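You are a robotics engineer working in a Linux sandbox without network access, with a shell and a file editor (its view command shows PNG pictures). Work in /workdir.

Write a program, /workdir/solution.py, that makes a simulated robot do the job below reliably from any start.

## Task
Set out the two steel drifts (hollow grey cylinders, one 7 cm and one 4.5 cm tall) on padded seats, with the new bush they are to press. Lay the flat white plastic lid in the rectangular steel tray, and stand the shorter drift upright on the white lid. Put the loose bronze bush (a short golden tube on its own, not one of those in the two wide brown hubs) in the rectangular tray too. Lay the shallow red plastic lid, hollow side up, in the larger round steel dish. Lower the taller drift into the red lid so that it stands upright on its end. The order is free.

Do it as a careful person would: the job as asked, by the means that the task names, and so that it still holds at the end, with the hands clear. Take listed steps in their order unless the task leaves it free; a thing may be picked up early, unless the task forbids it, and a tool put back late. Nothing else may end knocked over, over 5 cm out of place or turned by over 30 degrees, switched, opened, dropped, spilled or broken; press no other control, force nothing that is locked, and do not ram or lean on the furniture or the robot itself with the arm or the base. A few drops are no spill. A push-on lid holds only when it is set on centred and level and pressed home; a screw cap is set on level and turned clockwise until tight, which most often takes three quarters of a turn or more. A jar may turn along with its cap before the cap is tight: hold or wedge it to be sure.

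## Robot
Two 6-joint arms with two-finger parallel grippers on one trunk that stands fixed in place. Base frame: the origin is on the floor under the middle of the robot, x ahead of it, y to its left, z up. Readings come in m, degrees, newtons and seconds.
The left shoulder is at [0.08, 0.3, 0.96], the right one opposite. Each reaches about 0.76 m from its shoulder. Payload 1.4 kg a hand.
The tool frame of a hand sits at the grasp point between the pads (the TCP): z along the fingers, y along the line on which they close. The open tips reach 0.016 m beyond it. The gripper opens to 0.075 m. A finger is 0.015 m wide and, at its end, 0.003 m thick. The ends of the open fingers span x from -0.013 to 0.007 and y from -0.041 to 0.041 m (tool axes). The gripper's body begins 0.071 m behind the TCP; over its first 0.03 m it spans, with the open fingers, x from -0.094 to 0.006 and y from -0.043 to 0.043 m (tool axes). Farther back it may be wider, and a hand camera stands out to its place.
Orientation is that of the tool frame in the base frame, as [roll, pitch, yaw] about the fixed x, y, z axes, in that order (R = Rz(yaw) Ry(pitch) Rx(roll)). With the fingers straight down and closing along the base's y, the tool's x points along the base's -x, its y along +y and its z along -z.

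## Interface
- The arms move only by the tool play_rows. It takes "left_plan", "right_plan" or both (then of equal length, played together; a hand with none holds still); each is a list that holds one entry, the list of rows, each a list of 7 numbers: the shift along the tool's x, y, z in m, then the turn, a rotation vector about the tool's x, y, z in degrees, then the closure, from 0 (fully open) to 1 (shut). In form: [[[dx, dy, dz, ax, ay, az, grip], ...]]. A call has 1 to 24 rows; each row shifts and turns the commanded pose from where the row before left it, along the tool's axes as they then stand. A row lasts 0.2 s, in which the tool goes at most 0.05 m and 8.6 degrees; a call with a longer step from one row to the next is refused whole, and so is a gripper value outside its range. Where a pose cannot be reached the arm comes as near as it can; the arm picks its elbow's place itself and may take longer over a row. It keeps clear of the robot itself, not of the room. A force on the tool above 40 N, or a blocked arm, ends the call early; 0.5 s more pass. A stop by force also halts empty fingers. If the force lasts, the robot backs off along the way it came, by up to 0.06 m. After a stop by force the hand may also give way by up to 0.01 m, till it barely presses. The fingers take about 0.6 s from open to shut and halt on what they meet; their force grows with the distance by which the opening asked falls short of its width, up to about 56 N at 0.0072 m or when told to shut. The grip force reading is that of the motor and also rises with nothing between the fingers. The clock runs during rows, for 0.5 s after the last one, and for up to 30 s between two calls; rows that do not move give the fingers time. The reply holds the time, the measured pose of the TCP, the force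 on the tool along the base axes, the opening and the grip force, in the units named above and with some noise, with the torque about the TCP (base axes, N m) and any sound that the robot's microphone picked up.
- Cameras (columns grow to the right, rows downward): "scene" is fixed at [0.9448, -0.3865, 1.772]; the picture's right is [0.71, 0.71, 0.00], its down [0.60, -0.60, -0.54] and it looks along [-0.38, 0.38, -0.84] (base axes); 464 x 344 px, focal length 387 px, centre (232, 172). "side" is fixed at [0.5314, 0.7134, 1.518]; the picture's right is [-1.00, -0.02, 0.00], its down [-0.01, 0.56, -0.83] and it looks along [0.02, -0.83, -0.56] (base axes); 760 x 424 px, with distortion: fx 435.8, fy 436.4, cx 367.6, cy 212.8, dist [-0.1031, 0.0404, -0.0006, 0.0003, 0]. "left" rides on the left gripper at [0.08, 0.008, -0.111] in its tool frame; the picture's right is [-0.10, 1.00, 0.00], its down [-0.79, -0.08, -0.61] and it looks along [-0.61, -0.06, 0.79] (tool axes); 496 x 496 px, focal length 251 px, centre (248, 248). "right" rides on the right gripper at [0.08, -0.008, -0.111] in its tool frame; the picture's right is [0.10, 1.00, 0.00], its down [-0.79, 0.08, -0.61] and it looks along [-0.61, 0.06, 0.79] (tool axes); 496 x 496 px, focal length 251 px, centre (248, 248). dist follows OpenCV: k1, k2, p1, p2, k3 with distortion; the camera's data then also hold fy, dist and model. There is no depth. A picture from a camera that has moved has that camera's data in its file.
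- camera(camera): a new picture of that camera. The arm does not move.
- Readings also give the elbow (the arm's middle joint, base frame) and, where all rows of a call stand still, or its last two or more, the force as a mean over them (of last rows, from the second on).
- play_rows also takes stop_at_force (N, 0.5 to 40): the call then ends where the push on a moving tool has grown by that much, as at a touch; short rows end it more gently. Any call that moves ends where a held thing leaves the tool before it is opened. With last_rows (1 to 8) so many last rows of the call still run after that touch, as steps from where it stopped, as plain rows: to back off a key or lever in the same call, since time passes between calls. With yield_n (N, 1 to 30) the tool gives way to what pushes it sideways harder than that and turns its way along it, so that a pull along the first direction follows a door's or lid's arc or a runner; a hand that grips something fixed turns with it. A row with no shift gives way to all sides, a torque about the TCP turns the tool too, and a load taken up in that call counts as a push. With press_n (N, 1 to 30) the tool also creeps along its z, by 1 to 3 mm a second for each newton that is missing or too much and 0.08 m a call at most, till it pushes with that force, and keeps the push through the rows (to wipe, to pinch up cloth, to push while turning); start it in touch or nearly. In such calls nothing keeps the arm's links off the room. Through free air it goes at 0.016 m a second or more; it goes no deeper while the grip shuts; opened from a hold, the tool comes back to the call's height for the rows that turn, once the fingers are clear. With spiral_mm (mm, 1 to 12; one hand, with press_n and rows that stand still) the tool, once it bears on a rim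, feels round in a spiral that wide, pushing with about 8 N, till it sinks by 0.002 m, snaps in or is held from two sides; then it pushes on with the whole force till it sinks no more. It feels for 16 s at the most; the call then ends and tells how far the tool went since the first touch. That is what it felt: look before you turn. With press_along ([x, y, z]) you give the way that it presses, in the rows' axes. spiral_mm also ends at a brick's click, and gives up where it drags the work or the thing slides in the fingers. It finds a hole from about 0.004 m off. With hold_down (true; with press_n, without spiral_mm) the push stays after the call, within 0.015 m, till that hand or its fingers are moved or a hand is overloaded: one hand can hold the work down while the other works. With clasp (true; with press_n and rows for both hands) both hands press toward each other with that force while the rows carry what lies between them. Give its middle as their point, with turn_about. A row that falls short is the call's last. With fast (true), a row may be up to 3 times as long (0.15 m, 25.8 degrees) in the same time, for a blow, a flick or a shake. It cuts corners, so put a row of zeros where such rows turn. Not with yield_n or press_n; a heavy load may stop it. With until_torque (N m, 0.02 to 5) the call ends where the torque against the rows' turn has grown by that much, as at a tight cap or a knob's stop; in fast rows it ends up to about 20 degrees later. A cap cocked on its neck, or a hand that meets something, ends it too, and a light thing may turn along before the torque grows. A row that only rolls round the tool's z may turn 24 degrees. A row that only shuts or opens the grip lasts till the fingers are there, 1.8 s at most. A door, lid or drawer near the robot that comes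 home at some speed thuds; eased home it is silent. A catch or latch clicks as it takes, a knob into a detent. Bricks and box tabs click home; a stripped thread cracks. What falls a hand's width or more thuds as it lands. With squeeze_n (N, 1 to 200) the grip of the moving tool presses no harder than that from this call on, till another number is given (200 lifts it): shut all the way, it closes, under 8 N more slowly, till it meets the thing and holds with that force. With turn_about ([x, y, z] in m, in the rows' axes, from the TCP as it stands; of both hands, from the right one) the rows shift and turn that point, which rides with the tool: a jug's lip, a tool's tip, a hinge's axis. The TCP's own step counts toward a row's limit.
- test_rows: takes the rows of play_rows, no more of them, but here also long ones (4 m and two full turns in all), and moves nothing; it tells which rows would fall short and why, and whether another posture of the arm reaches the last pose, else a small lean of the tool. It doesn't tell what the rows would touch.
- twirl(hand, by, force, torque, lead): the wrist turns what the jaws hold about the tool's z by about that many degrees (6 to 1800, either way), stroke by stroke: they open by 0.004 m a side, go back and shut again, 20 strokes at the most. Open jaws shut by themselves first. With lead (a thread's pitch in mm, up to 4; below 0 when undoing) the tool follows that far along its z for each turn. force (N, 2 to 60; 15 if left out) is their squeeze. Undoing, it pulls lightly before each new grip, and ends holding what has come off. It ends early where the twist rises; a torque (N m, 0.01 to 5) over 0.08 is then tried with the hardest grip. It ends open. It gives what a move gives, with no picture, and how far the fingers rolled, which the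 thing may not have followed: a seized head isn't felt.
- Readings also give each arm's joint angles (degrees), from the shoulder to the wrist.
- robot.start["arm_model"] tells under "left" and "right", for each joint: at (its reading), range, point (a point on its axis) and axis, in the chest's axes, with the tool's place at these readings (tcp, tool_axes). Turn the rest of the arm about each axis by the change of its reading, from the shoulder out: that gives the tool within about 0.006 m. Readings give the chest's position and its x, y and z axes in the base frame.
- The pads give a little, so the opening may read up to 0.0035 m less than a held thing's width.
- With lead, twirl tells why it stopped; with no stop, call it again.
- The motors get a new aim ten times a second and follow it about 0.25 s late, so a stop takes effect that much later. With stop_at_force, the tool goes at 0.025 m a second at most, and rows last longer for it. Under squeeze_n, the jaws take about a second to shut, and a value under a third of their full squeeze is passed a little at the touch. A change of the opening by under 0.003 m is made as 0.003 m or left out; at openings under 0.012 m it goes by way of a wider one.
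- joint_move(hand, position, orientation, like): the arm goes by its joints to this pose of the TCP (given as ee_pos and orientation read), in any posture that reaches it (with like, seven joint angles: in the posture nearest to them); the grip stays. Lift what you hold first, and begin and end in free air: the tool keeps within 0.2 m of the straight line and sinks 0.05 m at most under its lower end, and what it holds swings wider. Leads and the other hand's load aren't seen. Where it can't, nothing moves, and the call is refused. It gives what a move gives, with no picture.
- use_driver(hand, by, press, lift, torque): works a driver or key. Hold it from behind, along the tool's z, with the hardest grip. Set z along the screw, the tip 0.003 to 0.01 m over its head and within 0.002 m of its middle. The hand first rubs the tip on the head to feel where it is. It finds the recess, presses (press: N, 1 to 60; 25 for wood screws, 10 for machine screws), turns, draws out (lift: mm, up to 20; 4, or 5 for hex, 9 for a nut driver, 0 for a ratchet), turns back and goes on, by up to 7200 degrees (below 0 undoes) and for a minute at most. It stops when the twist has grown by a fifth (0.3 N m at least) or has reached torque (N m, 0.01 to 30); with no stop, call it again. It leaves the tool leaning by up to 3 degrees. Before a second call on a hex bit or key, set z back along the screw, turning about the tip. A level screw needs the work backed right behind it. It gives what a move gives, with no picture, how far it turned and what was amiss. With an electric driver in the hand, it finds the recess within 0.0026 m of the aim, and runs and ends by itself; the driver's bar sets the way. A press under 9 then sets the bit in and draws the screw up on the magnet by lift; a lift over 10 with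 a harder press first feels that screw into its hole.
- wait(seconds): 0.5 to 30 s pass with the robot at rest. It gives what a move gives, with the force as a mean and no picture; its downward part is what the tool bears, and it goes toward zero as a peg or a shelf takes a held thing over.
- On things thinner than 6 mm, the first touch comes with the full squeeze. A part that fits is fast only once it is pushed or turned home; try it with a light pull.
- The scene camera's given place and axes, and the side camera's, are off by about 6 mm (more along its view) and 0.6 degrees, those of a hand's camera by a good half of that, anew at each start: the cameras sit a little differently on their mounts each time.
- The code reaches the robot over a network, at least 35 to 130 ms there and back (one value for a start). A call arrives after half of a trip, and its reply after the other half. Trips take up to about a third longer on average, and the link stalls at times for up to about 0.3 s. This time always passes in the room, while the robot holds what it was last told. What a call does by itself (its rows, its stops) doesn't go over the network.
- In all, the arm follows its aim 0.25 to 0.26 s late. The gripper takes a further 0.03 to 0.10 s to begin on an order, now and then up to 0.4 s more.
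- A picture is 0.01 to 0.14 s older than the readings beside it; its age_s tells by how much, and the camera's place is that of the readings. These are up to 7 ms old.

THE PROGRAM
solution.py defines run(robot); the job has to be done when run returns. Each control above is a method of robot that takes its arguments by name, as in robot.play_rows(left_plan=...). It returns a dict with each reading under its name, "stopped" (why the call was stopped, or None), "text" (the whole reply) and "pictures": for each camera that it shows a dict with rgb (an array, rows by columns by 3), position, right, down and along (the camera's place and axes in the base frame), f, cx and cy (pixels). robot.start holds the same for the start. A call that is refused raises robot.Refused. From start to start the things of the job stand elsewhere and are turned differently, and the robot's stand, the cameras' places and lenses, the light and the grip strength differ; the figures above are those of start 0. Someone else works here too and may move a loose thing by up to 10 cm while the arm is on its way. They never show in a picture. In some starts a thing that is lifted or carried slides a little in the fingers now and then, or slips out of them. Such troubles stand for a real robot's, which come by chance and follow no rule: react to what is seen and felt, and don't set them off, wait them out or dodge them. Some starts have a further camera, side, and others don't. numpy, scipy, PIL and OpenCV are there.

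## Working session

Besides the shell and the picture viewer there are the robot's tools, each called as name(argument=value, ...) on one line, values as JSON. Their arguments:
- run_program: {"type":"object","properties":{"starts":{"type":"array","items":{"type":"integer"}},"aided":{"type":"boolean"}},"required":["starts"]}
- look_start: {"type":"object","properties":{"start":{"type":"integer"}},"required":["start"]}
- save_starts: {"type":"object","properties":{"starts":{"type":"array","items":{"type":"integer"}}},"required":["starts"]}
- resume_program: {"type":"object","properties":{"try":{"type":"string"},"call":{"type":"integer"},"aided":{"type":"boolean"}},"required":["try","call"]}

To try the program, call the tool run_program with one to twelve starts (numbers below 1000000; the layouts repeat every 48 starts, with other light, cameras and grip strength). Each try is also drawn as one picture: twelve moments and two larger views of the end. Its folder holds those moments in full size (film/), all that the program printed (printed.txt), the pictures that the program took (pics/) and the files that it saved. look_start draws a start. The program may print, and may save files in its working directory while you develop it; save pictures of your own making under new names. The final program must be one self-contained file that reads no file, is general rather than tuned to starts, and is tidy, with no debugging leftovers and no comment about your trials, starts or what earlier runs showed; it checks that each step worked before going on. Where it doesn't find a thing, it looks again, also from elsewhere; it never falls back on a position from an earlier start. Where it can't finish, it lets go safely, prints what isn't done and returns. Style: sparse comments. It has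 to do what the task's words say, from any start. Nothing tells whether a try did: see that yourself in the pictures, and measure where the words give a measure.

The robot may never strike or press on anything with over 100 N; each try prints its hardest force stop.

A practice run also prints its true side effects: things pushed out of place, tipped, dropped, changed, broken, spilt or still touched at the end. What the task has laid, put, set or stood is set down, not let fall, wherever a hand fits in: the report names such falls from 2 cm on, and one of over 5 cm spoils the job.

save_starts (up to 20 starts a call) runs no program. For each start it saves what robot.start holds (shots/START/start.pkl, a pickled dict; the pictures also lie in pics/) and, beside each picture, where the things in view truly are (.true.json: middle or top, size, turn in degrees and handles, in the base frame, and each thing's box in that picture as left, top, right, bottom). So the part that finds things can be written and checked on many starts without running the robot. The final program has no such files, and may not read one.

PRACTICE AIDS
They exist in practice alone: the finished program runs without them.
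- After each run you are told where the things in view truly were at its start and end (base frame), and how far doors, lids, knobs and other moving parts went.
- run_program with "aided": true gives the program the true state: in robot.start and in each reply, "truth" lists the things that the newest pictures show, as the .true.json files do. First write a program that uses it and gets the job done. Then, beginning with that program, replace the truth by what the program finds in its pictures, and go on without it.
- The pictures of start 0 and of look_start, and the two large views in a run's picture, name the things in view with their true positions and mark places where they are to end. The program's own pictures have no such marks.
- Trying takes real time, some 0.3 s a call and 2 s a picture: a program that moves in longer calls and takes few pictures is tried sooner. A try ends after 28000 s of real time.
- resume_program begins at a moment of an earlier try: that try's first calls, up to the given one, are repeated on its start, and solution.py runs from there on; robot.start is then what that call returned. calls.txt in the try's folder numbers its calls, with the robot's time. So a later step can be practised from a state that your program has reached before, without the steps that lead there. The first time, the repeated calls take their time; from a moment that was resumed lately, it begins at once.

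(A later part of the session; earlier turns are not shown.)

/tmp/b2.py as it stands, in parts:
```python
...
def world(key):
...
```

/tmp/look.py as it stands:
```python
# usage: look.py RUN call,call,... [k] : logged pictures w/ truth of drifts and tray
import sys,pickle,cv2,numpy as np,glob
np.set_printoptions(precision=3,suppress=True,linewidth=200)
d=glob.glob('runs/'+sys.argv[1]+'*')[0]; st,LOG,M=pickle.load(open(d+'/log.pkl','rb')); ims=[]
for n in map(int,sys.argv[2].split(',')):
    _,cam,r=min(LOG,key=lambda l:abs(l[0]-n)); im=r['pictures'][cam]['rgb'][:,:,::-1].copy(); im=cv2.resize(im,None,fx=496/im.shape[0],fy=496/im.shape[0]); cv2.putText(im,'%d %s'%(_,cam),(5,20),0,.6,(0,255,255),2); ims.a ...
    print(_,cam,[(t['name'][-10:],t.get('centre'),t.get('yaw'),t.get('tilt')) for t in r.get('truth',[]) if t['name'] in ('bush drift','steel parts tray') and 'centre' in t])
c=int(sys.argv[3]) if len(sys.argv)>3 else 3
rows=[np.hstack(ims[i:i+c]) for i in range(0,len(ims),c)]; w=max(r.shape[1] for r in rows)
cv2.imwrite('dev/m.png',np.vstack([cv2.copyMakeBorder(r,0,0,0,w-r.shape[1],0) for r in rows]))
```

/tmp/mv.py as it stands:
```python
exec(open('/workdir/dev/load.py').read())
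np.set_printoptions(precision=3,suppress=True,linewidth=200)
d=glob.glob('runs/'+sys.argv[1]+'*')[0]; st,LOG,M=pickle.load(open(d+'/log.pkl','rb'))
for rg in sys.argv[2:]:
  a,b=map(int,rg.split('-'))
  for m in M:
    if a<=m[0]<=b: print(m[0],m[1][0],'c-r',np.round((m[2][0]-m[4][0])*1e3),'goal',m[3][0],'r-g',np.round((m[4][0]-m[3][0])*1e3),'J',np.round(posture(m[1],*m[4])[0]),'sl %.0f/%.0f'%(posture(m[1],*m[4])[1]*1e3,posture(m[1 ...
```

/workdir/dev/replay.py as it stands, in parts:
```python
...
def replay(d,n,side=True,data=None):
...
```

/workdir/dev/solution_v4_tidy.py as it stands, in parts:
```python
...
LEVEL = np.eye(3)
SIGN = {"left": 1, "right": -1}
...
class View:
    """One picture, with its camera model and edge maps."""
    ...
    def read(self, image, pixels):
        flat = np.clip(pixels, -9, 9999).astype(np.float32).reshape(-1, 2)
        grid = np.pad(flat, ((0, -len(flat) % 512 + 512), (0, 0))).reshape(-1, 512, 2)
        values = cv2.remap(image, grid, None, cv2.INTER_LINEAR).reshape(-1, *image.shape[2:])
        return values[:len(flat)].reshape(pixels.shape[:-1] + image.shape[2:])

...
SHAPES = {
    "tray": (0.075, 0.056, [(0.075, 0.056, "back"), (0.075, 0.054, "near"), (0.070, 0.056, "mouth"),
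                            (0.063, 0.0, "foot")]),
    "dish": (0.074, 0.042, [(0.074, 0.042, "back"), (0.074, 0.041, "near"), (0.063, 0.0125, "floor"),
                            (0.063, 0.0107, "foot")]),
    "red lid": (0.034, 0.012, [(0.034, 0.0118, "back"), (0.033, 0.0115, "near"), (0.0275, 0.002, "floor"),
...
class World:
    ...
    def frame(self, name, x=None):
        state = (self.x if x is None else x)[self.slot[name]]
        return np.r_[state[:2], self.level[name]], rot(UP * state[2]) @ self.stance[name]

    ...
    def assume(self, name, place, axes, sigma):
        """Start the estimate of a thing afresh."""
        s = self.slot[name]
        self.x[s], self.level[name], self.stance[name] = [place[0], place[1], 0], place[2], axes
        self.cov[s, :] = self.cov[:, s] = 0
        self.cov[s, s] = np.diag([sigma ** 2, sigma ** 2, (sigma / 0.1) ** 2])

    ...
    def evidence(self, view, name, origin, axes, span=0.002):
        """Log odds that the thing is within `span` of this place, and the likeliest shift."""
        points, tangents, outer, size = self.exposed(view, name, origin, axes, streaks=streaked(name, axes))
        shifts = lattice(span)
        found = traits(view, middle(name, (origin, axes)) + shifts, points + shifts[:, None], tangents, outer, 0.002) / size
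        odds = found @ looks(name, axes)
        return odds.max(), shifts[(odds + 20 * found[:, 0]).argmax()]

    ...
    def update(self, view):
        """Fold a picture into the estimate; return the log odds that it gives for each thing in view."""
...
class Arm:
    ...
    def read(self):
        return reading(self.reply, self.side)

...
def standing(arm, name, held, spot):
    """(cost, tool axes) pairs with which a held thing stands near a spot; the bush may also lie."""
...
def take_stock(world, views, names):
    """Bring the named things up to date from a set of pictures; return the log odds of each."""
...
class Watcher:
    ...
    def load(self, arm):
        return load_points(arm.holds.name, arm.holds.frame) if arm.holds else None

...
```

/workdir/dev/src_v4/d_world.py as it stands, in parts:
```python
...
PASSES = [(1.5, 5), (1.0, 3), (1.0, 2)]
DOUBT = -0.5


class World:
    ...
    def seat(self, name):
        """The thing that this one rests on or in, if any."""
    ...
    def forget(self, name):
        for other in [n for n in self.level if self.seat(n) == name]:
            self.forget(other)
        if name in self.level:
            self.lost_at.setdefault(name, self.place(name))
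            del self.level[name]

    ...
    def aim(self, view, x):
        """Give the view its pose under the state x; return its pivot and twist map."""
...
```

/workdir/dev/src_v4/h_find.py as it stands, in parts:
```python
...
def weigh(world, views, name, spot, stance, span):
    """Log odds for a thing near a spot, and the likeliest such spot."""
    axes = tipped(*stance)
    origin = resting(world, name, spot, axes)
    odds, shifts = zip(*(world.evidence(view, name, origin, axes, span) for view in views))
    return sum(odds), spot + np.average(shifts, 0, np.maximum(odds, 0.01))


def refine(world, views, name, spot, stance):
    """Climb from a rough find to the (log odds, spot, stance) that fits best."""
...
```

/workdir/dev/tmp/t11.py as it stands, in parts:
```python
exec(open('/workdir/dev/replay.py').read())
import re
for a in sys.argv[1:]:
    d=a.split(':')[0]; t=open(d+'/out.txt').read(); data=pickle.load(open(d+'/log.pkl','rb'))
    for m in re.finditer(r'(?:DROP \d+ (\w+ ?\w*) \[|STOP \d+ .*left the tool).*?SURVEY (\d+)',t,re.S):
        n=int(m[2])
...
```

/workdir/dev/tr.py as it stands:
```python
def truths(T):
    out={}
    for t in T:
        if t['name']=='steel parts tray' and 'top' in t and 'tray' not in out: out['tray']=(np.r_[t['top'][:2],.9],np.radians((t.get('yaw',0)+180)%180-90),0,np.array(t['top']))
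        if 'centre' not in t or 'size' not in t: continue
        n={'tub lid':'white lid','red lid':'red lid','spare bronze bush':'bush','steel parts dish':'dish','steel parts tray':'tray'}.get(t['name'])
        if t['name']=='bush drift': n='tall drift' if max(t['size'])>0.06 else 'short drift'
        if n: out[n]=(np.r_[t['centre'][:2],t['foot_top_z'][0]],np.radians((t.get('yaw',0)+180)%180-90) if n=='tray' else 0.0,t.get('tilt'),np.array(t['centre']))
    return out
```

```bash
cd /workdir && sed -n '/def exposed/,$p' src/d_world.py; cat src/h_find.py
```

```text
    def exposed(self, view, name, origin, axes, x=None, streaks=False):
        """The contour of a thing at this place that no other thing hides, and the whole contour's size."""
        eye = view.pose[0]
        points, tangents, outer = contour(name, (eye - origin) @ axes, streaks)
        points, tangents = origin + points @ axes.T, tangents @ axes.T
        keep = self.in_sight(view, points, name, x)
        return points[keep], tangents[keep], outer[keep], max(1, len(keep))

    def edges(self, view, name, x):
        """Visible edge points of a thing, with their pixels and image normals."""
        points, tangents, _, _ = self.exposed(view, name, *self.frame(name, x), x)
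        pixels, normals = view.outline(points, tangents)
        keep = view.shows(pixels)
        return points[keep], pixels[keep], normals[keep]

    def evidence(self, view, name, origin, axes, span=0.002):
        """Log odds that the thing is within `span` of this place, and the likeliest shift."""
        points, tangents, outer, size = self.exposed(view, name, origin, axes, streaks=streaked(name, axes))
        shifts = lattice(span)
        found = traits(view, middle(name, (origin, axes)) + shifts, points + shifts[:, None], tangents, outer, 0.002) / size
        odds = found @ looks(name, axes)
        return odds.max(), shifts[(odds + 20 * found[:, 0]).argmax()]

    def fit(self, view, names, start):
        """State and covariance that fit the picture's edges; each thing may be drawn a little off in it."""
        size = len(self.x)

        def measure(step, blur, span):
            x = self.x + step[:size]
            pivot, twist = self.aim(view, x)
            offsets, weights, rows = [np.zeros(0)], [np.zeros(0)], [np.zeros((0, len(step)))]
            for k, name in enumerate(names):
                points, pixels, normals = self.edges(view, name, x)
                if len(points) < 8:
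                    continue
                g = np.einsum("ni,nij->nj", normals, view.motion(points))
                J, own = np.zeros((len(points), len(step))), slice(size + 2 * k, size + 2 * k + 2)
                J[:, self.slot[name]] = np.column_stack([g[:, :2], np.cross(points - self.frame(name, x)[0], g)[:, 2]])
                J[:, self.slot[view.name]] = -np.hstack([g, np.cross(points - pivot, g)]) @ twist
                J[:, own] = normals
                d, w = view.snap(pixels + step[own], normals, blur, span)
                offsets.append(d)
                weights.append(w / (0.4 ** 2 + (g ** 2).sum(1) * 0.0005 ** 2) * min(1, 20 / len(points)))
                rows.append(J)
            return np.concatenate(offsets), np.concatenate(weights), np.vstack(rows)

        prior = block_diag(np.linalg.inv(self.cov), np.eye(2 * len(names)) / (0.6 if view.name in SIGN else 1.5) ** 2)
        step, information = settle(measure, np.r_[start, np.zeros(2 * len(names))], prior, PASSES)
        return self.x + step[:size], np.linalg.inv(information)[:size, :size]

    def support(self, view, name, x):
        """Agreement of the picture with each visible edge point of a thing."""
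        self.aim(view, x)
        return view.agreement(*self.edges(view, name, x)[1:], 1.0, 0.07)

    def starts(self, view, names):
        """Likely camera errors, by sampling the present uncertainty against the picture's edges."""
        pivot, twist = self.aim(view, self.x)
        s, rng = self.slot[view.name], np.random.default_rng(0)
        pixels, normals, shifts = [], [], []
        for name in names:
            points, u, n = self.edges(view, name, self.x)
            A = view.motion(points)
            shift = np.zeros((len(points), 2, len(self.x)))
            shift[..., s] = -np.concatenate([A, np.cross((points - pivot)[:, None], A)], -1) @ twist
            shift[..., self.slot[name].start:self.slot[name].start + 2] = A[..., :2]
            pixels.append(u[::2])
            normals.append(n[::2])
            shifts.append(shift[::2])
        pixels, normals, shifts = (np.concatenate(a) for a in (pixels, normals, shifts))
        root = np.linalg.cholesky(self.cov)
        shifts = shifts.reshape(-1, len(self.x)) @ root
        _, size, basis = np.linalg.svd(shifts, full_matrices=False)
        size = size[:8] / np.sqrt(len(pixels))
        basis = basis[:8]
        shifts = (shifts @ basis.T).astype(np.float32)
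        z = rng.normal(size=(int(np.clip(12 * size[0] * size[1], 300, 9000)), len(basis))) * np.clip(size / 4, 0, 1.3)
        for blur, jitter in ((3.0, 3.0), (2.0, 1.5), (1.5, 0.0)):
            trial = pixels + (z.astype(np.float32) @ shifts.T).reshape(len(z), -1, 2)
            merit = 0.7 * view.agreement(trial, normals, blur).sum(1) - 0.5 * (z ** 2).sum(1)
            z = z[np.argsort(-merit)[:40]]
            if jitter:
                z = np.vstack([z] + [z + rng.normal(size=z.shape) * np.minimum(jitter / size, 0.7) for _ in range(30)])
        picks = []
        for candidate in z:
            if all(np.linalg.norm((candidate - p) * size) > 4 for p in picks):
                picks.append(candidate)
        return [root @ basis.T @ p for p in picks[:3]]

    def best_fit(self, view, names):
        prior = np.linalg.inv(self.cov)

        def merit(fit):
            x = fit[0]
            return 0.6 * sum(self.support(view, n, x).sum() for n in names) - 0.5 * (x - self.x) @ prior @ (x - self.x)

        best = max((self.fit(view, names, start) for start in self.starts(view, names)), key=merit)
        x, shifts = best[0].copy(), lattice(0.008)
        self.aim(view, x)
        for name in names:
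            points, _, normals = self.edges(view, name, best[0])
            agreement = view.agreement(view.project(points + shifts[:, None]), normals, 1.0, 0.07).sum(1)
            x[self.slot[name]][:2] += shifts[(agreement - 400 * np.linalg.norm(shifts, axis=1)).argmax(), :2]
        return best if np.allclose(x, best[0]) else max(best, self.fit(view, names, x - self.x), key=merit)

    def update(self, view):
        """Fold a picture into the estimate; return the log odds that it gives for each thing in view."""
        if view.name in SIGN:
            p, R = self.told_tool(view)
            last_p, last_R = self.last_seen.get(view.name, (p, R))
            self.last_seen[view.name] = p, R
            self.loosen(view.name, 0.0007 + 0.008 * np.linalg.norm(p - last_p) + 0.0012 * np.linalg.norm(rotvec(R @ last_R.T)))
        names = [n for n in self.level if len(self.support(view, n, self.x)) >= 8]
        before, odds = self.x, {}
        while names:
            self.x, cov = self.best_fit(view, names)
            self.aim(view, self.x)
            odds.update({n: self.evidence(view, n, *self.frame(n))[0] for n in names})
            if min(odds[n] for n in names) > DOUBT:
                self.cov = cov
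                break
            self.x, names = before, [n for n in names if odds[n] > DOUBT]
        self.aim(view, self.x)
        view.aligned = view.name in self.fixed or sum(odds[n] for n in names) > 2
        if view.aligned and view.name in SIGN:
            self.measure_edge(view)
        return odds

    def measure_edge(self, view):
        """The bench's front edge shows as a bright lip over a dark face."""
        y = view.pose[0][1]
        slope, x, dy = np.meshgrid(np.linspace(-0.1, 0.1, 11), np.arange(0.3, 0.7, 0.001), np.linspace(-0.12, 0.12, 25), indexing="ij")
        points = np.stack([x + slope * dy + 0.006, y + dy, np.full(x.shape, BENCH - 0.009)], -1)
        pixels = view.project(points)
        light = view.read(view.smooth, pixels).mean(-1)
        seen = view.shows(pixels) & ((points - view.pose[0]) @ view.pose[1][:, 2] > 0.03)
        seen = seen[:, 4:] & seen[:, :-4]
        rise = ((light[:, 4:] - light[:, :-4]) * seen).sum(-1) / np.maximum(seen.sum(-1), 20)
        found = x[0, 2 + rise.max(0).argmax(), 0]
        if rise.max() > 0.6 and (view.name not in self.edge or abs(found - self.edge[view.name][1]) < 0.015):
            self.edge[view.name] = y, found

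    def mask_hand(self, view, gap):
        view.pose = self.mount[view.name]
        for part in gripper_parts(gap):
            hide(view, part)


def lattice(span):
    return np.mgrid[-span:span + 1e-6:0.002, -span:span + 1e-6:0.002, 0:1].reshape(3, -1).T


def hide(view, points, margin=3):
    hull = cv2.convexHull(np.clip(view.project(points), -3000, 3000).astype(np.int32))
    cv2.fillConvexPoly(view.hidden, hull, 255)
    cv2.polylines(view.hidden, [hull], True, 255, 2 * margin)


def reading(reply, side):
    R = Rotation.from_euler("xyz", reply[side + "_orientation"], degrees=True).as_matrix()
    return np.array(reply[side + "_ee_pos"], float), R


# Tilts of its axis at which a thing may come to rest after a fall.
RESTS = {"white lid": (8, 20, 40, 60), "red lid": (180, 20, 42, 64, 116, 138, 160), "bush": (90,),
         "short drift": (90, 180, 12, 60, 78, 102, 120), "tall drift": (90, 57, 68, 80, 100, 112)}


def stances(name, fallen):
    """The (azimuth, tilt) pairs in which a thing is looked for."""
    if name == "tray":
        return [(azimuth, 0) for azimuth in range(-80, 91, 10)]
    turns = {tilt: range(0, 180 if name == "bush" else 360, 12 if 45 < tilt < 135 else 30) for tilt in RESTS.get(name, ())}
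    return [(0, 0)] + [(a, tilt) for tilt in turns if fallen for a in (turns[tilt] if tilt < 180 else [0])]


def resting(world, name, spots, axes):
    """The origins of a thing whose middle is over these spots and whose lowest part rests on something."""
    points = body_points(name) @ axes.T
    low = points[points[:, 2] < points[:, 2].min() + 0.001]
    origins = spots - axes[:, 2] * SHAPES[name][1] / 2
    origins[..., 2] = world.surface(origins + low.mean(0), name) - low[:, 2].min()
    return origins


def vacant(world, name, origins, axes):
    """Where a thing would not run through another, and has something to lean on if it needs that."""
    radius, height, _ = SHAPES[name]
    heights, middles = (body_points(name) @ axes[2]), middle(name, (origins, axes))
    girth, leans = radius if abs(axes[2, 2]) > 0.999 else min(radius, height / 2), 0.05 < abs(axes[2, 2]) < 0.999
    free, propped = world.past_edge(middles) > -0.005, not leans
    for other in filter(world.upright, world.level):
        frame = world.frame(other)
        apart = beyond_rim(other, (middles - frame[0]) @ frame[1])
        low, high = (origins[:, 2] + h - frame[0][2] for h in (heights.min(), heights.max()))
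        level = (low < SHAPES[other][1] - 0.001) & (high > 0.001)
        if not leans and name not in CARRIERS[other]:
            free &= ~level | ((abs(apart) if other in CARRIERS[name] else apart) > girth - 0.005)
        propped |= level & (apart < max(radius, height / 2) + 0.005)
    return free & propped


def untouched(world, view, points, name):
    """Which points a fixed camera shows just as they were before anything was moved."""
    if view.name not in world.backdrop:
        return np.zeros(len(points), bool)
    change = view.smooth - world.backdrop[view.name]
    change = cv2.blur(np.float32(abs(change - np.median(change)).max(2) > 0.05), (7, 7))
    pixels = view.project(points)
    return view.shows(pixels) & world.in_sight(view, points, name) & (view.read(change, pixels) < 0.3)


def unexplained(world, view):
    """The view without the edges that the known things account for."""
    view = copy(view)
    view.hidden = view.hidden.copy()
    for name in world.level:
        points, tangents, _, _ = world.exposed(view, name, *world.frame(name))
        dashes = view.project(points[:, None] + [[-0.005], [0.005]] * tangents[:, None])
        cv2.polylines(view.hidden, list(np.clip(dashes.round(), -3000, 3000).astype(np.int32)), False, 255, 2)
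    return view


def odds_map(view, name, origins, axes, step):
    """Rough log odds for a thing at each of many places, lenient where it may be partly hidden."""
    odds, middles = np.zeros(len(origins)), middle(name, (origins, axes))
    weights, streaks = looks(name, axes) * [1, 1, 1, 1, 1, 1, 0.5], streaked(name, axes)
    ahead = (middles - view.pose[0]) @ view.pose[1][:, 2] > 0.05
    todo = np.flatnonzero(ahead & (abs(view.project(middles) - view.size / 2) < 0.55 * view.size).all(1))
    eyes = (view.pose[0] - origins) @ axes
    todo = todo[np.argsort(unit(eyes[todo])[:, 2])]
    for part in np.array_split(todo, 1 + len(todo) // 400) if len(todo) else ():
        facing = rot(np.arctan2(eyes[part, 1], eyes[part, 0])[:, None] * UP * (name != "tray"))
        points, tangents, outer = contour(name, np.median(np.einsum("ki,kij->kj", eyes[part], facing), 0), streaks)
        few, turned = np.linspace(0, len(points) - 1, 36).astype(int), axes @ facing
        points, tangents = placed((origins[part], turned), points[few]), tangents[few] @ turned.swapaxes(1, 2)
        odds[part] = traits(view, middles[part], points, tangents, outer[few], 0 if streaks else step) @ weights / len(few)
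    return odds


def weigh(world, views, name, spot, stance, span):
    """Log odds for a thing near a spot, and the likeliest such spot."""
    axes = tipped(*stance)
    origin = resting(world, name, spot, axes)
    odds, shifts = zip(*(world.evidence(view, name, origin, axes, span) for view in views))
    return sum(odds), spot + np.average(shifts, 0, np.maximum(odds, 0.01))


def refine(world, views, name, spot, stance):
    """Climb from a rough find to the (log odds, spot, stance) that fits best."""
    best = *weigh(world, views, name, spot, stance, 0.008), stance
    for turn, lean in [(8, 0), (0, 6), (4, 0), (0, 3)] if stance[1] % 180 and best[0] > -3 else ():
        for sign in (1, -1) if turn or stance[1] != 90 else ():
            other = best[2][0] + sign * turn, best[2][1] + sign * lean
            best = max(best, (*weigh(world, views, name, best[1], other, 0.004), other), key=first)
    return (*weigh(world, views, name, best[1], best[2], 0.004), best[2]) if name in world.lost_at else best


def search(world, views, name):
    """The likeliest (log odds, origin, axes) of a thing anywhere on the bench."""
    step = 0.005 if CARRIERS[name] else 0.008
    grid = np.mgrid[0.34:0.85:step, -0.56:0.56:step, 0:1][..., 0]
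    spots, views = grid.reshape(3, -1).T, [unexplained(world, view) for view in views]
    lowest, (radius, height, _) = resting(world, name, spots, LEVEL), SHAPES[name]
    core = lowest + min(radius, height / 2) * UP
    still = np.any([untouched(world, view, core, name) for view in views], 0)
    away = np.linalg.norm((spots - world.lost_at.get(name, spots))[:, :2], axis=1)
    doubt = np.clip(60 * (away - 0.11), 0, 14) + 5 * still * (away > 0.04)
    probes = 0.7 * radius * heading(np.arange(0, 360, 90)) + np.array([[0.2], [0.7], [0.2], [0.7]]) * height * UP
    sight = np.mean([[world.in_sight(view, lowest + probe, name) for view in views] for probe in probes], 0)
    peaks = {}
    for stance in stances(name, name in world.lost_at):
        axes = tipped(*stance)
        free = ~still & (away < (0.35 if stance[1] == 90 else 0.2)) if stance[1] else away >= 0
        origins = resting(world, name, spots[free], axes)
        keep = vacant(world, name, origins, axes)
        free[free] = keep
        odds = np.zeros((len(views), len(spots)))
        odds[:, free] = [odds_map(view, name, origins[keep], axes, step) for view in views]
        total = maximum_filter((odds * sight).reshape(-1, *grid.shape[1:]), (1, 3, 3)).sum(0)
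        total = np.where(free, cv2.blur(total, (3, 3)).ravel() - doubt, -99).reshape(total.shape)
        tops = np.flatnonzero((total == maximum_filter(total, 7)).ravel() & free)
        peaks.setdefault(stance[1], []).extend((total.flat[k], k, stance) for k in tops)
    finds = [(-99.0, spots[0], (0, 0))]
    for tilt, found in peaks.items():
        for _, k, stance in sorted(found, reverse=True)[:8 if tilt in (0, 90) else 4]:
            odds, spot, stance = refine(world, views, name, spots[k], stance)
            finds.append((odds - doubt[k] - (tilt > 0) - 2 * (tilt % 90 > 0) - 3 * (tilt > 110), spot, stance))
    world.finds = sorted(finds, key=first, reverse=True)
    odds, spot, stance = max(finds, key=first)
    return odds, resting(world, name, spot, tipped(*stance)), tipped(*stance)


def groove_depth(world, view, name):
    """How much darker a line runs round a drift near its supposed foot than near its top."""
    (origin, axes), (radius, length, _) = world.frame(name), SHAPES[name]
    eye = (view.pose[0] - origin) @ axes
    around = radius * heading(np.degrees(np.arctan2(eye[1], eye[0])) + np.linspace(-50, 50, 11))
    heights = length * np.array([[0.28], [0.72]]) + np.linspace(-0.005, 0.005, 21)
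    points = origin + (around[:, None, None] + heights[..., None] * UP) @ axes.T
    pixels = view.project(points)
    seen = view.shows(pixels) & world.in_sight(view, points.reshape(-1, 3), name).reshape(pixels.shape[:-1])
    light = view.read(view.log, pixels[seen.all((1, 2))]).mean(-1)
    if len(light) < 5:
        return 0.0
    dips = maximum_filter(np.minimum(light[..., :-6], light[..., 6:]) - light[..., 3:-3], (1, 1, 3))
    return np.subtract(*np.median(dips, 0).max(-1))


def introduce(world, name, frame):
    """Enter a thing that was found, and lift onto it whatever stands there."""
    world.assume(name, *frame, 0.008)
    for other in [other for other in world.level if name in CARRIERS[other]]:
        frame = world.frame(other)
        world.level[other] = resting(world, other, middle(other, frame), frame[1])[2]


def take_stock(world, views, names):
    """Bring the named things up to date from a set of pictures; return the log odds of each."""
    x, cov, last_seen, finds = world.x, world.cov.copy(), dict(world.last_seen), {}
    former, fallen = {name: world.frame(name) for name in world.level}, set(world.lost_at)
    for needed in (1.0, 4.0, 1.0, None):
        world.x, world.cov, world.last_seen = x.copy(), cov.copy(), dict(last_seen)
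        for name in [name for name in finds if name in world.level]:
            introduce(world, name, finds[name])
        odds = Counter()
        for view in views:
            odds.update(world.update(view))
        for name in list(world.level):
            if odds[name] < DOUBT:
                world.forget(name)
        missing = [name for name in names if name not in world.level]
        usable = [view for view in views if view.aligned]
        if not missing or needed is None:
            break
        if len(usable) == len(world.fixed):
            missing = [name for name in missing if not CARRIERS[name]] or missing
        # What a fallen thing may only be hiding gets a second look at its old place.
        hidden = [name for name in missing if name in former and fallen]
        for name in [name for name in missing if name not in hidden]:
            found, *frame = search(world, usable, name)
            if found > needed:
                finds[name] = frame
                introduce(world, name, frame)
        for name in hidden:
            finds[name] = former.pop(name)
            introduce(world, name, finds[name])
    for name in [name for name in world.level if "drift" in name]:
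        if sum(groove_depth(world, view, name) for view in usable) < -0.3:
            origin, axes = world.frame(name)
            world.assume(name, origin + SHAPES[name][1] * axes[:, 2], axes * [-1, 1, -1], 0.003)
    world.lost_at = {name: place for name, place in world.lost_at.items() if name in missing}
    world.backdrop = world.backdrop or {view.name: view.smooth for view in views if view.name in world.fixed}
    return odds
```

```bash
cd /workdir && rm -f dev/m.png && python3 /tmp/look.py 029_start206 209,211,213,214,215,65 3 | cut -c1-80; cat dev/replay.py dev/load.py
```

```text
209 left [('bush drift', [0.711, -0.096, 0.931], 55.0, 0), ('bush drift', [0.668
212 right [('bush drift', [0.711, -0.096, 0.931], 55.0, 0), ('bush drift', [0.66
212 right [('bush drift', [0.711, -0.096, 0.931], 55.0, 0), ('bush drift', [0.66
214 scene [('bush drift', [0.711, -0.096, 0.931], 55.0, 0), ('bush drift', [0.66
215 side [('bush drift', [0.711, -0.096, 0.931], 55.0, 0), ('bush drift', [0.668
65 scene [('bush drift', [0.544, -0.016, 0.922], 68.0, 0), ('bush drift', [0.527
# replay(d, n): world state and the 3-4 views of the survey that ended at call n
exec(open('/workdir/dev/load.py').read())
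np.set_printoptions(precision=3,suppress=True,linewidth=200)
def replay(d,n,side=True,data=None):
    st,LOG,M=data or pickle.load(open(d+'/log.pkl','rb')); w=World(st)
    k=[i for i,l in enumerate(LOG) if l[0]==n][0]; j=k-len(w.fixed); i=j
    while i>0 and LOG[i-1][1] in SIGN and not LOG[i-1][2].get('solo'): i-=1
    grp=LOG[max(i,j-1) if 'stance' not in LOG[k][2]['state'] else i:k+1]; S=grp[-1][2]['state']
    w.x,w.cov,w.level,w.last_seen=S['x'].copy(),S['cov'].copy(),dict(S['level']),dict(S['last'])
    w.stance=dict(S.get('stance') or {n:LEVEL for n in SHAPES}); w.lost_at=dict(S.get('lost_at',{})); w.edge=dict(S.get('edge',{}))
    views=[]; T=dict(grp[-1][2]['known'])
    for _,cam,r in grp[-len(w.fixed):]+grp[:-len(w.fixed)]:
        if cam=='side' and not side: continue
        v=View(cam,r['pictures'][cam])
        if cam in SIGN: w.mask_hand(v,r['rd'][cam+'_finger_gap'])
        views.append(v)
    if not side: w.fixed=['scene']
    if not w.edge: w.edge={'left':(0,T['tray'][0][0]-.195)}
    for nm in w.level: w.loosen(nm,.002)
    return w,views,T
import glob,pickle,json,time,sys,os
for f in sorted(glob.glob('/workdir/src/*.py')): exec(compile(open(f).read(),f,'exec'))
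exec(open('/workdir/dev/tr.py').read())
def overlay(w,view,k=1,names=None):
    im=cv2.resize(view.rgb[:,:,::-1],None,fx=k,fy=k,interpolation=cv2.INTER_CUBIC)
    for n in names or w.level:
        for u in w.edges(view,n,w.x)[1]: cv2.circle(im,tuple(np.int32((u+.5)*k)),1,(0,255,0),-1)
    return im
def save(ims,cols,f='/workdir/dev/m.png'):
    ims=list(ims); h=max(i.shape[0] for i in ims); w=max(i.shape[1] for i in ims)
    ims=[cv2.copyMakeBorder(i,0,h-i.shape[0],0,w-i.shape[1],0) for i in ims]
    while len(ims)%cols: ims.append(np.zeros_like(ims[0]))
    cv2.imwrite(f,np.vstack([np.hstack(ims[i:i+cols]) for i in range(0,len(ims),cols)]))
def start(s): return pickle.load(open(f'/workdir/shots/{s}/start.pkl','rb'))
def true_things(s):
    T={}
    for f in glob.glob(f'/workdir/shots/{s}/pics/*.true.json'): T.update(truths(json.load(open(f))['things']))
    return T
class Stub:
    def __init__(s,st): s.start=st
```

View /workdir/dev/m.png

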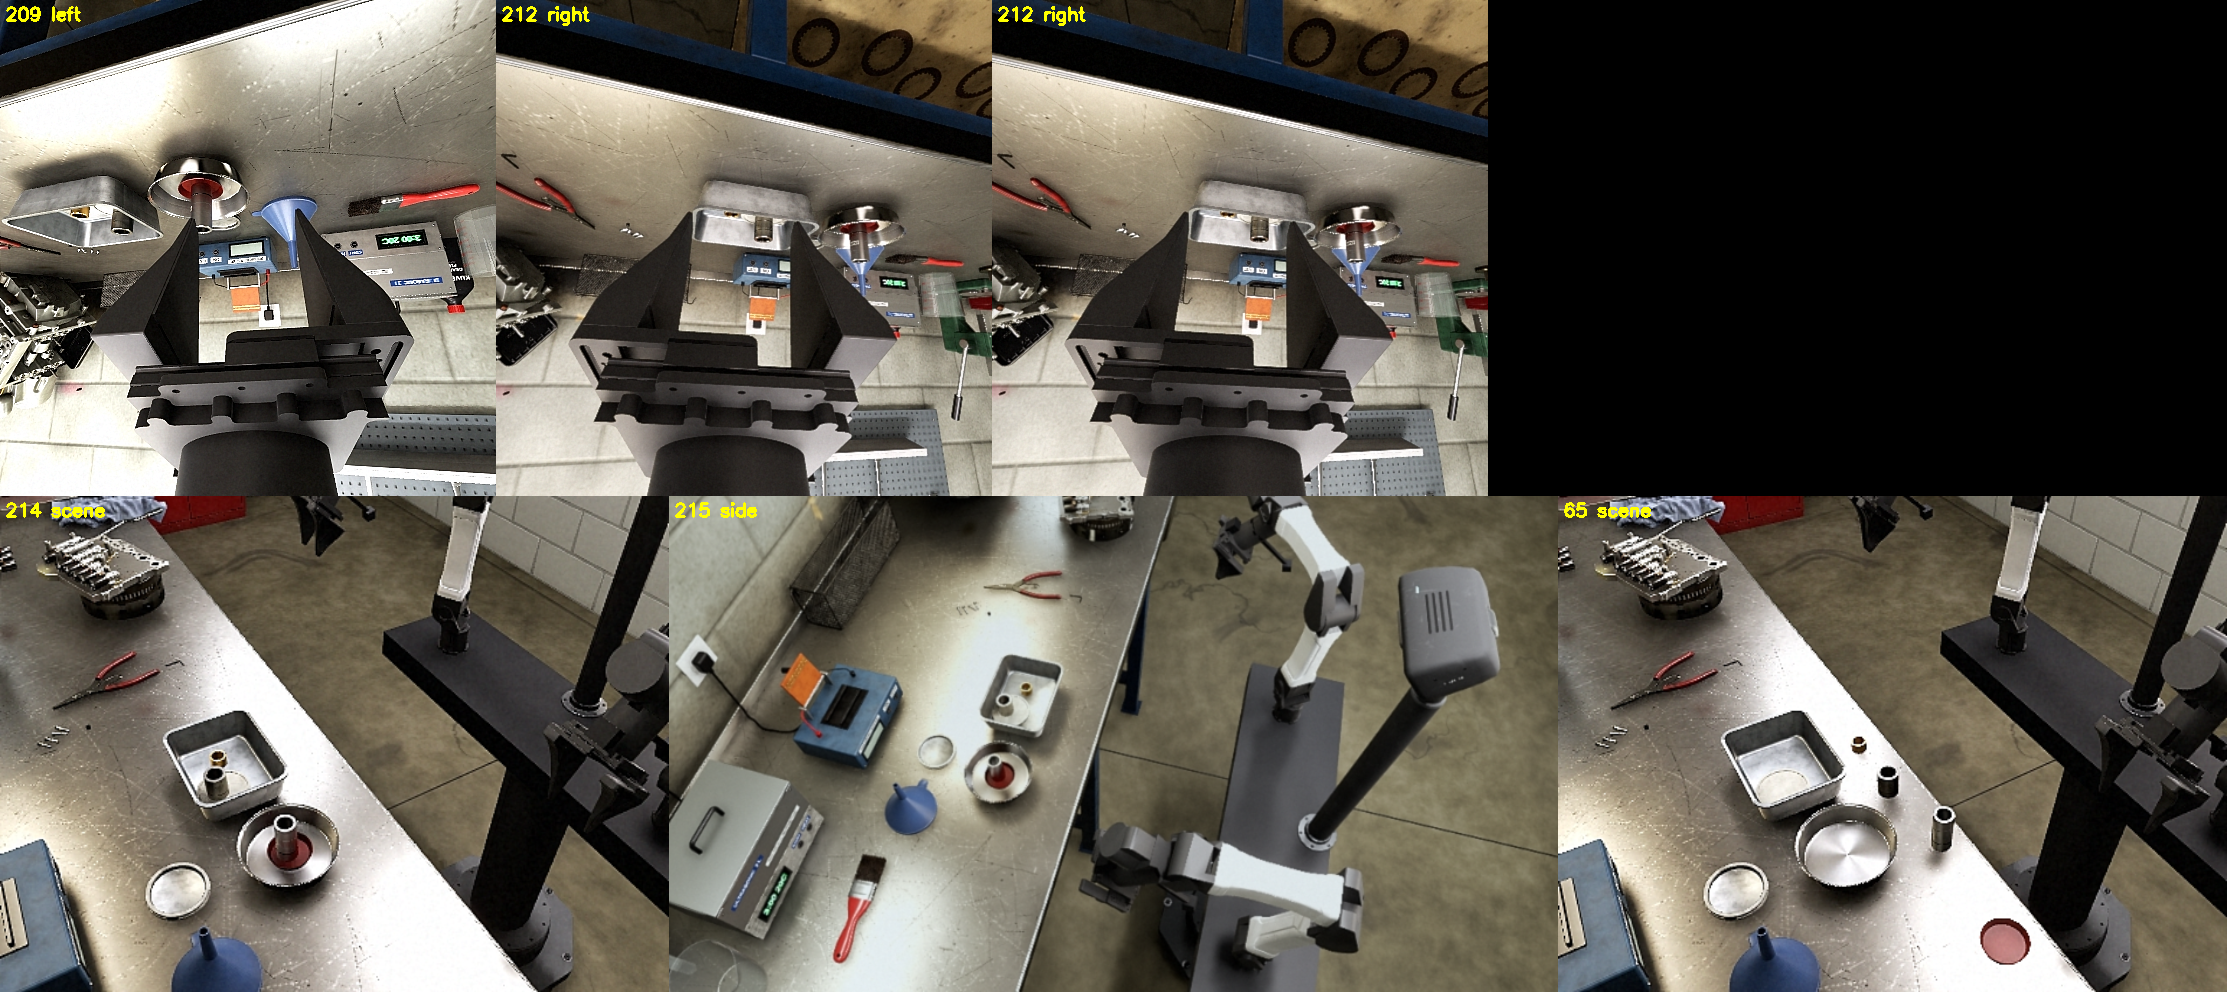

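```bash
cd /workdir && ls shots/*/pics/*side*.png | wc -l; for d in runs/02[4589]_*; do ls $d/pics | grep -c side; done | sort | uniq -c; for d in runs/02[459]_*; do echo -n "$(basename $d | cut -c10-): "; grep SURVEY $d/out.txt | grep -o "wh-\?[0-9]*" | cut -c3- | tr '\n' ' '; echo; done; cat > /tmp/w1.py <<'E'
exec(open('/workdir/dev/replay.py').read())
import re
for d in sorted(glob.glob('runs/029_*')):
    data=pickle.load(open(d+'/log.pkl','rb')); ns=[int(m) for m in re.findall(r'SURVEY (\d+)',open(d+'/out.txt').read())]
    res=[]
    n=ns[5] if '206' in d else ns[-1]
    w,views,T=replay(d,n,data=data)
    if 'white lid' not in w.level: continue
    per=[w.update(v).get('white lid',0) for v in views]; lid=w.frame('white lid'); sd=w.frame('short drift')
    # absent: second survey-before-lay pictures
    w0,v0,T0=replay(d,ns[0],data=data); take_stock(w0,v0,list(SHAPES)); w0.assume('white lid',lid[0],LEVEL,.002); w0.assume('short drift',sd[0],LEVEL,.002)
    ab=[w0.evidence(v,'white lid',*w0.frame('white lid'),0.004)[0] for v in v0]
    print(d[-3:],'present',np.round(per,1),round(sum(per),1),'absent',np.round(ab,1),round(sum(ab),1))
E
OMP_NUM_THREADS=1 python3 /tmp/w1.py
```

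```text
60
     20 14
      8 16
      1 20
      1 22
      1 32
32: 18 13 13 10 9 8 
33: 27 29 18 18 10 11 11 
34: 15 19 16 14 12 13 12 
35: 19 18 16 11 10 13 15 12 12 13 
37: 24 13 12 6 6 6 
38: 17 10 12 9 9 9 
39: 17 12 15 13 5 4 3 
40: 19 19 14 13 11 11 
41: 28 16 16 7 7 6 
42: 22 17 19 12 10 10 
43: 21 21 18 21 12 11 12 
44: 25 18 18 9 10 9 
45: 16 15 13 13 9 8 
46: 23 24 26 22 15 14 13 
47: 26 19 19 10 9 8 
204: 12 11 13 9 8 8 
205: 21 12 14 16 13 11 
206: 18 21 9 8 0 -0 12 8 10 11 13 12 11 9 10 
207: 19 13 16 14 7 7 10 9 8 
208: 15 11 11 6 7 6 6 
209: 21 16 15 14 7 7 
210: 21 20 18 18 13 12 13 
211: 20 15 17 8 7 7 
212: 26 15 17 6 5 6 
213: 20 21 11 8 7 6 6 
214: 17 10 9 5 5 5 
215: 29 18 19 12 12 12 
204 present [1.1 6.8 0.  0.6] 8.5 absent [-1.3 -1.4  0.  -0.3] -3.0
205 present [4.4 5.3 0.  1.7] 11.4 absent [-0.7 -2.5 -0.2 -1.4] -4.8
206 present [ 0.9 -1.6  0.7 -0.1] -0.2 absent [-0.5 -2.6 -0.2 -1.1] -4.4
207 present [ 3.9 -0.2  1.   2.9] 7.5 absent [-3.1  1.1  0.   0.4] -1.6
208 present [ 5.8  0.5  0.  -0.8] 5.5 absent [-1.2 -0.9  0.9 -0.8] -2.1
209 present [ 6.3  0.4  0.5 -0.4] 6.8 absent [-2.3 -0.3  0.  -1.6] -4.2
210 present [4.4 6.4 0.2 2.4] 13.3 absent [-1.9 -2.2 -0.4  0.4] -4.2
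211 present [ 1.3  6.2  0.  -0. ] 7.5 absent [-0.4 -6.1  0.1 -0. ] -6.5
212 present [ 2.   4.   0.1 -0.6] 5.5 absent [-1.6  1.6 -0.2 -1.2] -1.4
213 present [ 4.6  2.9 -0.  -1.3] 6.1 absent [-3.6 -0.9 -0.1 -1.8] -6.5
214 present [ 5.2 -1.5 -0.3  1.6] 5.0 absent [-3.8 -0.8 -0.5 -1.8] -6.8
215 present [6.9 5.2 0.2 0.1] 12.3 absent [-2.5  0.6 -0.3 -0.8] -3.0
```

```bash
cd /workdir && cat /tmp/b1.py /tmp/cases.py /tmp/par.sh; ls /tmp/cs | tr '\n' ' '; cp /tmp/b[123].py /tmp/cases.py /tmp/par.sh /tmp/mv.py /tmp/look.py dev/tmp/
```

```text
# detection benchmark over the saved drop cases
exec(open('/workdir/dev/replay.py').read())
TP=pickle.load(open('/tmp/true_poses.pkl','rb'))
_s=search; F={}
def search(w,views,name):
    r=_s(w,views,name); F.setdefault(name[:2],[]).append(' '.join('%.0f:%d,%d'%(f[0],*f[2])+('*' if np.linalg.norm((f[1]-TT[name][3])[:2])<.016 else '') for f in w.finds[:3])); return r
def load(key,side=False):
    data=pickle.load(open(f'/tmp/cs/{key}.pkl','rb')); w,views,T=replay('',int(key.split('_')[-1]),side=side,data=data)
    w.backdrop={c:View(c,r['pictures'][c]).smooth for _,c,r in data[2] if c in w.fixed}
    for p in w.lost_at.values():
        for o in w.level:
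            if np.linalg.norm((w.place(o)-p)[:2])<.15: w.loosen(o,.008)
    for k in SHAPES:
        if k not in w.level and k not in w.lost_at: w.lost_at[k]=T[k][3].copy()
    return w,views,T
if sys.argv[0].endswith('b1.py'):
  keys=sorted(os.path.basename(f)[:-4] for f in glob.glob('/tmp/cs/*.pkl')); keys=sys.argv[2:] or keys
  for key in keys[int(sys.argv[1])::2]:
    w,views,TT=load(key); F.clear(); t0=time.time(); lost=list(w.lost_at)
    odds=take_stock(w,views,list(SHAPES)); ref=np.median([(middle(k,w.frame(k))-TT[k][3])[:2] for k in w.level],0); s=''
    pickle.dump(w,open(f'/tmp/cs/{key}.w','wb'))
    for k in SHAPES:
        if k not in w.level: s+=' MISS-%s'%k[:2]; continue
        d=middle(k,w.frame(k))-TT[k][3]; e=np.linalg.norm(d[:2]-ref)*1e3; tl=np.degrees(np.arccos(w.frame(k)[1][2,2].clip(-1,1))); tt=TT[k][2] or 0
        if k=='bush': tt=min(tt,180-tt)
        bad=e>6 or abs(tl-tt)>8 or abs(d[2])>.0045 and k!="tray"
        if bad or k in lost: s+=' %s%s(%.0f e%.0f z%.0f t%.0f/%d)'%('BAD-'*int(bad),k[:2],odds[k],e,d[2]*1e3,tl,tt)
    print(key,'%.0fs'%(time.time()-t0),s,F if 'BAD' in s or 'MISS' in s else '',flush=True)
exec(open('/workdir/dev/replay.py').read())
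import re
for d in sorted(glob.glob('runs/'+sys.argv[1]+'_start*')):
    if not os.path.exists(d+'/out.txt'): continue
    t=open(d+'/out.txt').read(); ms=list(re.finditer(r'(?:DROP \d+ (\w+ ?\w*) \[|STOP \d+ .*left the tool).*?SURVEY (\d+)',t,re.S))
    if not ms: continue
    try: data=pickle.load(open(d+'/log.pkl','rb'))
    except Exception as e: print(d,'ERR'); continue
    for m in ms:
        n=int(m[2]); st,LOG,M=data; k=[i for i,l in enumerate(LOG) if l[0]==n][0]
        if not LOG[k][2]['state'].get('lost_at'): continue
        prev=int(re.findall(r'SURVEY (\d+)',t[:m.start()])[0]); j=[i for i,l in enumerate(LOG) if l[0]==prev][0]
        pickle.dump((st,LOG[max(0,k-14):k+1],[LOG[j-1],LOG[j],LOG[j+1]]),open('/tmp/cs/%s_%s_%d.pkl'%(d[5:8],d.split('start')[1],n),'wb'))
#!/bin/bash
export OMP_NUM_THREADS=1; cd /workdir; f=$1; shift
python3 $f 0 "$@" > /tmp/o0.txt 2>&1 & python3 $f 1 "$@" > /tmp/o1.txt 2>&1; wait; cat /tmp/o0.txt /tmp/o1.txt | sort
021_23_123.ft 021_23_123.pkl 021_23_123.w 021_23_153.pkl 021_23_153.w 021_23_225.cm 021_23_225.ft 021_23_225.pkl 021_23_225.w 021_23_92.pkl 021_23_92.w 021_25_307.ft 021_25_307.pkl 021_25_307.w 021_25_91.pkl 021_25_91.w 021_26_149.ft 021_26_149.pkl 021_26_149.w 021_26_174.pkl 021_26_174.w 021_26_246.ft 021_26_246.pkl 021_26_246.w 021_26_86.pkl 021_26_86.w 021_27_125.ft 021_27_125.pkl 021_27_125.w 021_27_208.pkl 021_27_208.w 021_27_279.cm 021_27_279.ft 021_27_279.pkl 021_27_279.w 021_27_92.pkl 021_27_92.w 021_28_152.ft 021_28_152.pkl 021_28_152.w 021_28_185.pkl 021_28_185.w 021_28_214.ft 021_28_214.pkl 021_28_214.w 021_28_85.pkl 021_28_85.w 021_29_108.pkl 021_29_108.w 021_29_140.ft 021_29_140.pkl 021_29_140.w 021_29_189.pkl 021_29_189.w 021_29_261.cm 021_29_261.ft 021_29_261.pkl 021_29_261.w 021_30_150.ft 021_30_150.pkl 021_30_150.w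 021_30_219.pkl 021_30_219.w 021_30_253.ft 021_30_253.pkl 021_30_253.w 021_30_79.pkl 021_30_79.w 021_31_104.pkl 021_31_104.w 021_31_169.ft 021_31_169.pkl 021_31_169.w 021_31_205.pkl 021_31_205.w 025_35_200.cm 025_35_200.ft 025_35_200.pkl 025_35_200.w 026_0_213.cm 026_0_213.ft 026_0_213.pkl 026_0_213.w 026_10_122.ft 026_10_122.pkl 026_10_122.w 026_10_190.ft 026_10_190.pkl 026_10_190.w 026_12_127.ft 026_12_127.pkl 026_12_127.w 026_12_198.cm 026_12_198.ft 026_12_198.pkl 026_12_198.w 026_14_125.ft 026_14_125.pkl 026_14_125.w 026_14_197.cm 026_14_197.ft 026_14_197.pkl 026_14_197.w 026_20_127.ft 026_20_127.pkl 026_20_127.w 026_20_248.pkl 026_20_248.w 026_2_211.cm 026_2_211.ft 026_2_211.pkl 026_2_211.w 026_36_141.ft 026_36_141.pkl 026_36_141.w 026_36_210.ft 026_36_210.pkl 026_36_210.w 026_6_129.cm 026_6_129.ft 026_6_129.pkl 026_6_129.w 026_8_125.ft 026_8_125.pkl 026_8_125.w 026_8_195.cm 026_8_195.ft 026_8_195.pkl 026_8_195.w 026_9_132.cm 026_9_132.ft 026_9_132.pkl 026_9_132.w 026_9_169.ft 026_9_169.pkl 026_9_169.w st_027_start100_215.st st_027_start100_293.st st_027_start101_245.st st_027_start101_279.st st_027_start103_227.st st_027_start103_329.st st_027_start104_195.st st_027_start104_223.st st_027_start105_246.st st_027_start105_294.st st_027_start106_339.st st_027_start107_294.st 
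```

```bash
cd /workdir && (timeout 570 /tmp/par.sh /tmp/b1.py > /tmp/b1_before.txt; grep -c . /tmp/b1_before.txt; grep -E "BAD|MISS" /tmp/b1_before.txt | cut -c1-110)
python3 - <<'E'
import re
p='/workdir/src/h_find.py'; s=open(p).read()
s=s.replace('''    if view.name not in world.backdrop:
        return np.zeros(len(points), bool)
    change = view.smooth - world.backdrop[view.name]
''','''    if view.name in SIGN or view.name not in world.backdrop:
        return np.zeros(len(points), bool)
    change = view.smooth - world.backdrop[view.name].smooth
''')
s=s.replace('''            odds, spot, stance = refine(world, views, name, spots[k], stance)
''','''            odds, spot, stance = refine(world, views, name, spots[k], stance)
            if odds > 0 and away[k] > 0.04 and world.backdrop:
                odds -= max(0, weigh(world, world.backdrop.values(), name, spot, stance, 0.004)[0])
''')
s=s.replace('''        for name in list(world.level):
            if odds[name] < DOUBT:
                world.forget(name)
''','''        burdened = [world.seat(name) for name in world.level if odds[name] > DOUBT]
        for name in list(world.level):
            if odds[name] < (DOUBT_BURDENED if name in burdened else DOUBT):
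                world.forget(name)
''')
s=s.replace("{view.name: view.smooth for view in views if view.name in world.fixed}","{view.name: view for view in usable}")
open(p,'w').write(s)
p='/workdir/src/d_world.py'; s=open(p).read()
s=s.replace("DOUBT = -0.5\n","# Log odds below which a thing counts as gone; one that carries another has hardly left it standing.\nDOUBT, DOUBT_BURDENED = -0.5, -4.0\n")
open(p,'w').write(s)
p='/tmp/b1.py'; s=open(p).read()
s=s.replace("w.backdrop={c:View(c,r['pictures'][c]).smooth for _,c,r in data[2] if c in w.fixed}","w.backdrop={c:View(c,r['pictures'][c]) for _,c,r in data[2] if c in w.fixed}; [w.aim(v,w.x) for v in w.backdrop.values()]")
open(p,'w').write(s)
E
```

```text
0
```

```bash
cd /workdir && (timeout 570 /tmp/par.sh /tmp/b1.py > /tmp/b1_after.txt; grep -c . /tmp/b1_after.txt; grep -E "BAD|MISS|Error" /tmp/b1_after.txt | cut -c1-110)
```

```text
0
```

```bash
cd /workdir && pkill -f b1.py; sleep 1; cat /tmp/o0.txt /tmp/o1.txt | sort | cut -c1-130
```

```text
021_23_123 19s  sh(13 e2 z0 t0/0) 
021_23_153 9s  re(50 e2 z0 t0/0) 
021_23_225 63s  MISS-re ta(8 e5 z-0 t90/90) {'ta': ['5:0,90* 5:180,90* 1:0,0', '5:0,90* 3:180,90* 3:176,89*'], 're': ['-3:0,0 -14:
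021_23_92 6s  bu(39 e3 z-0 t90/90) 
021_25_307 66s  BAD-re(15 e556 z-14 t0/0) sh(19 e1 z-0 t90/90) ta(35 e1 z-2 t100/98) {'re': ['2:0,0 -10:0,0 -16:0,0*'], 'sh': ['19
021_25_91 5s  bu(7 e2 z0 t0/0) 
021_26_149 23s  sh(27 e0 z-0 t90/90) 
021_26_174 6s  re(39 e1 z0 t0/0) 
021_26_246 19s  BAD-ta(19 e10 z-0 t90/90) {'ta': ['28:292,90* 28:292,90* 24:112,90*']}
021_26_86 6s  bu(56 e1 z0 t0/0) 
021_27_125 17s  BAD-bu(-0 e11 z-0 t90/90) sh(11 e3 z0 t0/0) {'sh': ['10:0,0* 1:0,180* 0:316,54']}
021_27_208 5s  re(42 e2 z0 t0/0) BAD-bu(7 e6 z-4 t0/90) {'re': ['38:0,0* 22:0,180* -6:0,0']}
021_27_279 21s  BAD-bu(7 e6 z-4 t0/90) ta(31 e1 z4 t60/59) {'ta': ['22:156,60* 21:156,60* 19:160,57*']}
021_27_92 6s  BAD-bu(4 e6 z-4 t0/90) {'bu': ['4:0,0* 3:104,90* 3:104,90*']}
021_28_152 16s  sh(21 e2 z-0 t90/90) 
021_28_185 9s  re(34 e0 z0 t0/0) 
021_28_214 15s  ta(26 e2 z-0 t90/90) 
021_28_85 5s  bu(27 e2 z0 t0/0) 
021_29_108 6s  bu(11 e2 z0 t0/0) 
021_29_140 19s  sh(17 e1 z-0 t12/12) 
021_29_189 10s  re(38 e3 z0 t0/0) BAD-sh(10 e2 z-4 t0/12) {'re': ['37:0,0* 17:274,169* 17:90,11*']}
021_29_261 21s  BAD-sh(9 e2 z-4 t0/12) ta(30 e5 z0 t57/56) {'ta': ['23:160,57* 22:176,54* 22:176,57*']}
021_30_150 17s  ta(27 e0 z0 t0/0) 
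021_30_219 5s  bu(11 e5 z0 t0/0) 
021_30_253 16s  sh(15 e1 z-0 t90/90) 
021_30_79 5s  re(35 e2 z0 t0/0) 
021_31_104 6s  bu(31 e1 z0 t0/0) 
021_31_169 15s  sh(25 e1 z-0 t90/90) 
021_31_205 12s  re(21 e0 z0 t0/0) 
025_35_200 18s  ta(23 e1 z1 t68/69) 
026_0_213 67s  BAD-re(3 e6 z-10 t0/161) sh(27 e1 z0 t0/0) ta(20 e3 z1 t90/90) {'sh': ['19:0,0* 16:34,3* 16:342,3*'], 'ta': ['17:29
026_10_122 16s  sh(30 e1 z0 t0/0) 
026_10_190 75s  sh(18 e2 z0 t0/0) ta(2 e1 z1 t90/90) 
026_12_127 17s  BAD-wh(-0 e32 z0 t0/0) sh(27 e2 z2 t174/180) {'sh': ['19:0,6* 19:116,6* 17:0,0*']}
026_12_198 39s  BAD-wh(9 e7 z0 t0/0) BAD-sh(20 e0 z0 t0/180) ta(5 e5 z4 t90/90) {'sh': ['17:0,0* 16:300,6* 15:282,6*'], 'ta': ['12
026_14_125 18s  sh(12 e2 z-0 t60/58) 
026_14_197 40s  sh(9 e2 z-0 t60/58) ta(17 e4 z-2 t100/104) 
026_20_127 19s  sh(23 e2 z0 t0/0) 
026_2_211 33s  sh(26 e0 z0 t0/0) ta(22 e1 z1 t80/80) 
026_36_210 37s  BAD-wh(11 e25 z-6 t0/7) sh(20 e1 z0 t0/0) ta(30 e2 z4 t57/56) {'sh': ['17:0,0* 14:120,3* 14:60,3*'], 'ta': ['19:18
026_8_125 18s  sh(15 e2 z0 t0/0) 
026_9_132 62s  MISS-ta {'ta': ['3:16,90* 3:196,90* 1:300,90', '4:16,90* 3:196,90* 3:196,90*', '3:16,90* 3:196,90* 1:300,90']}
```

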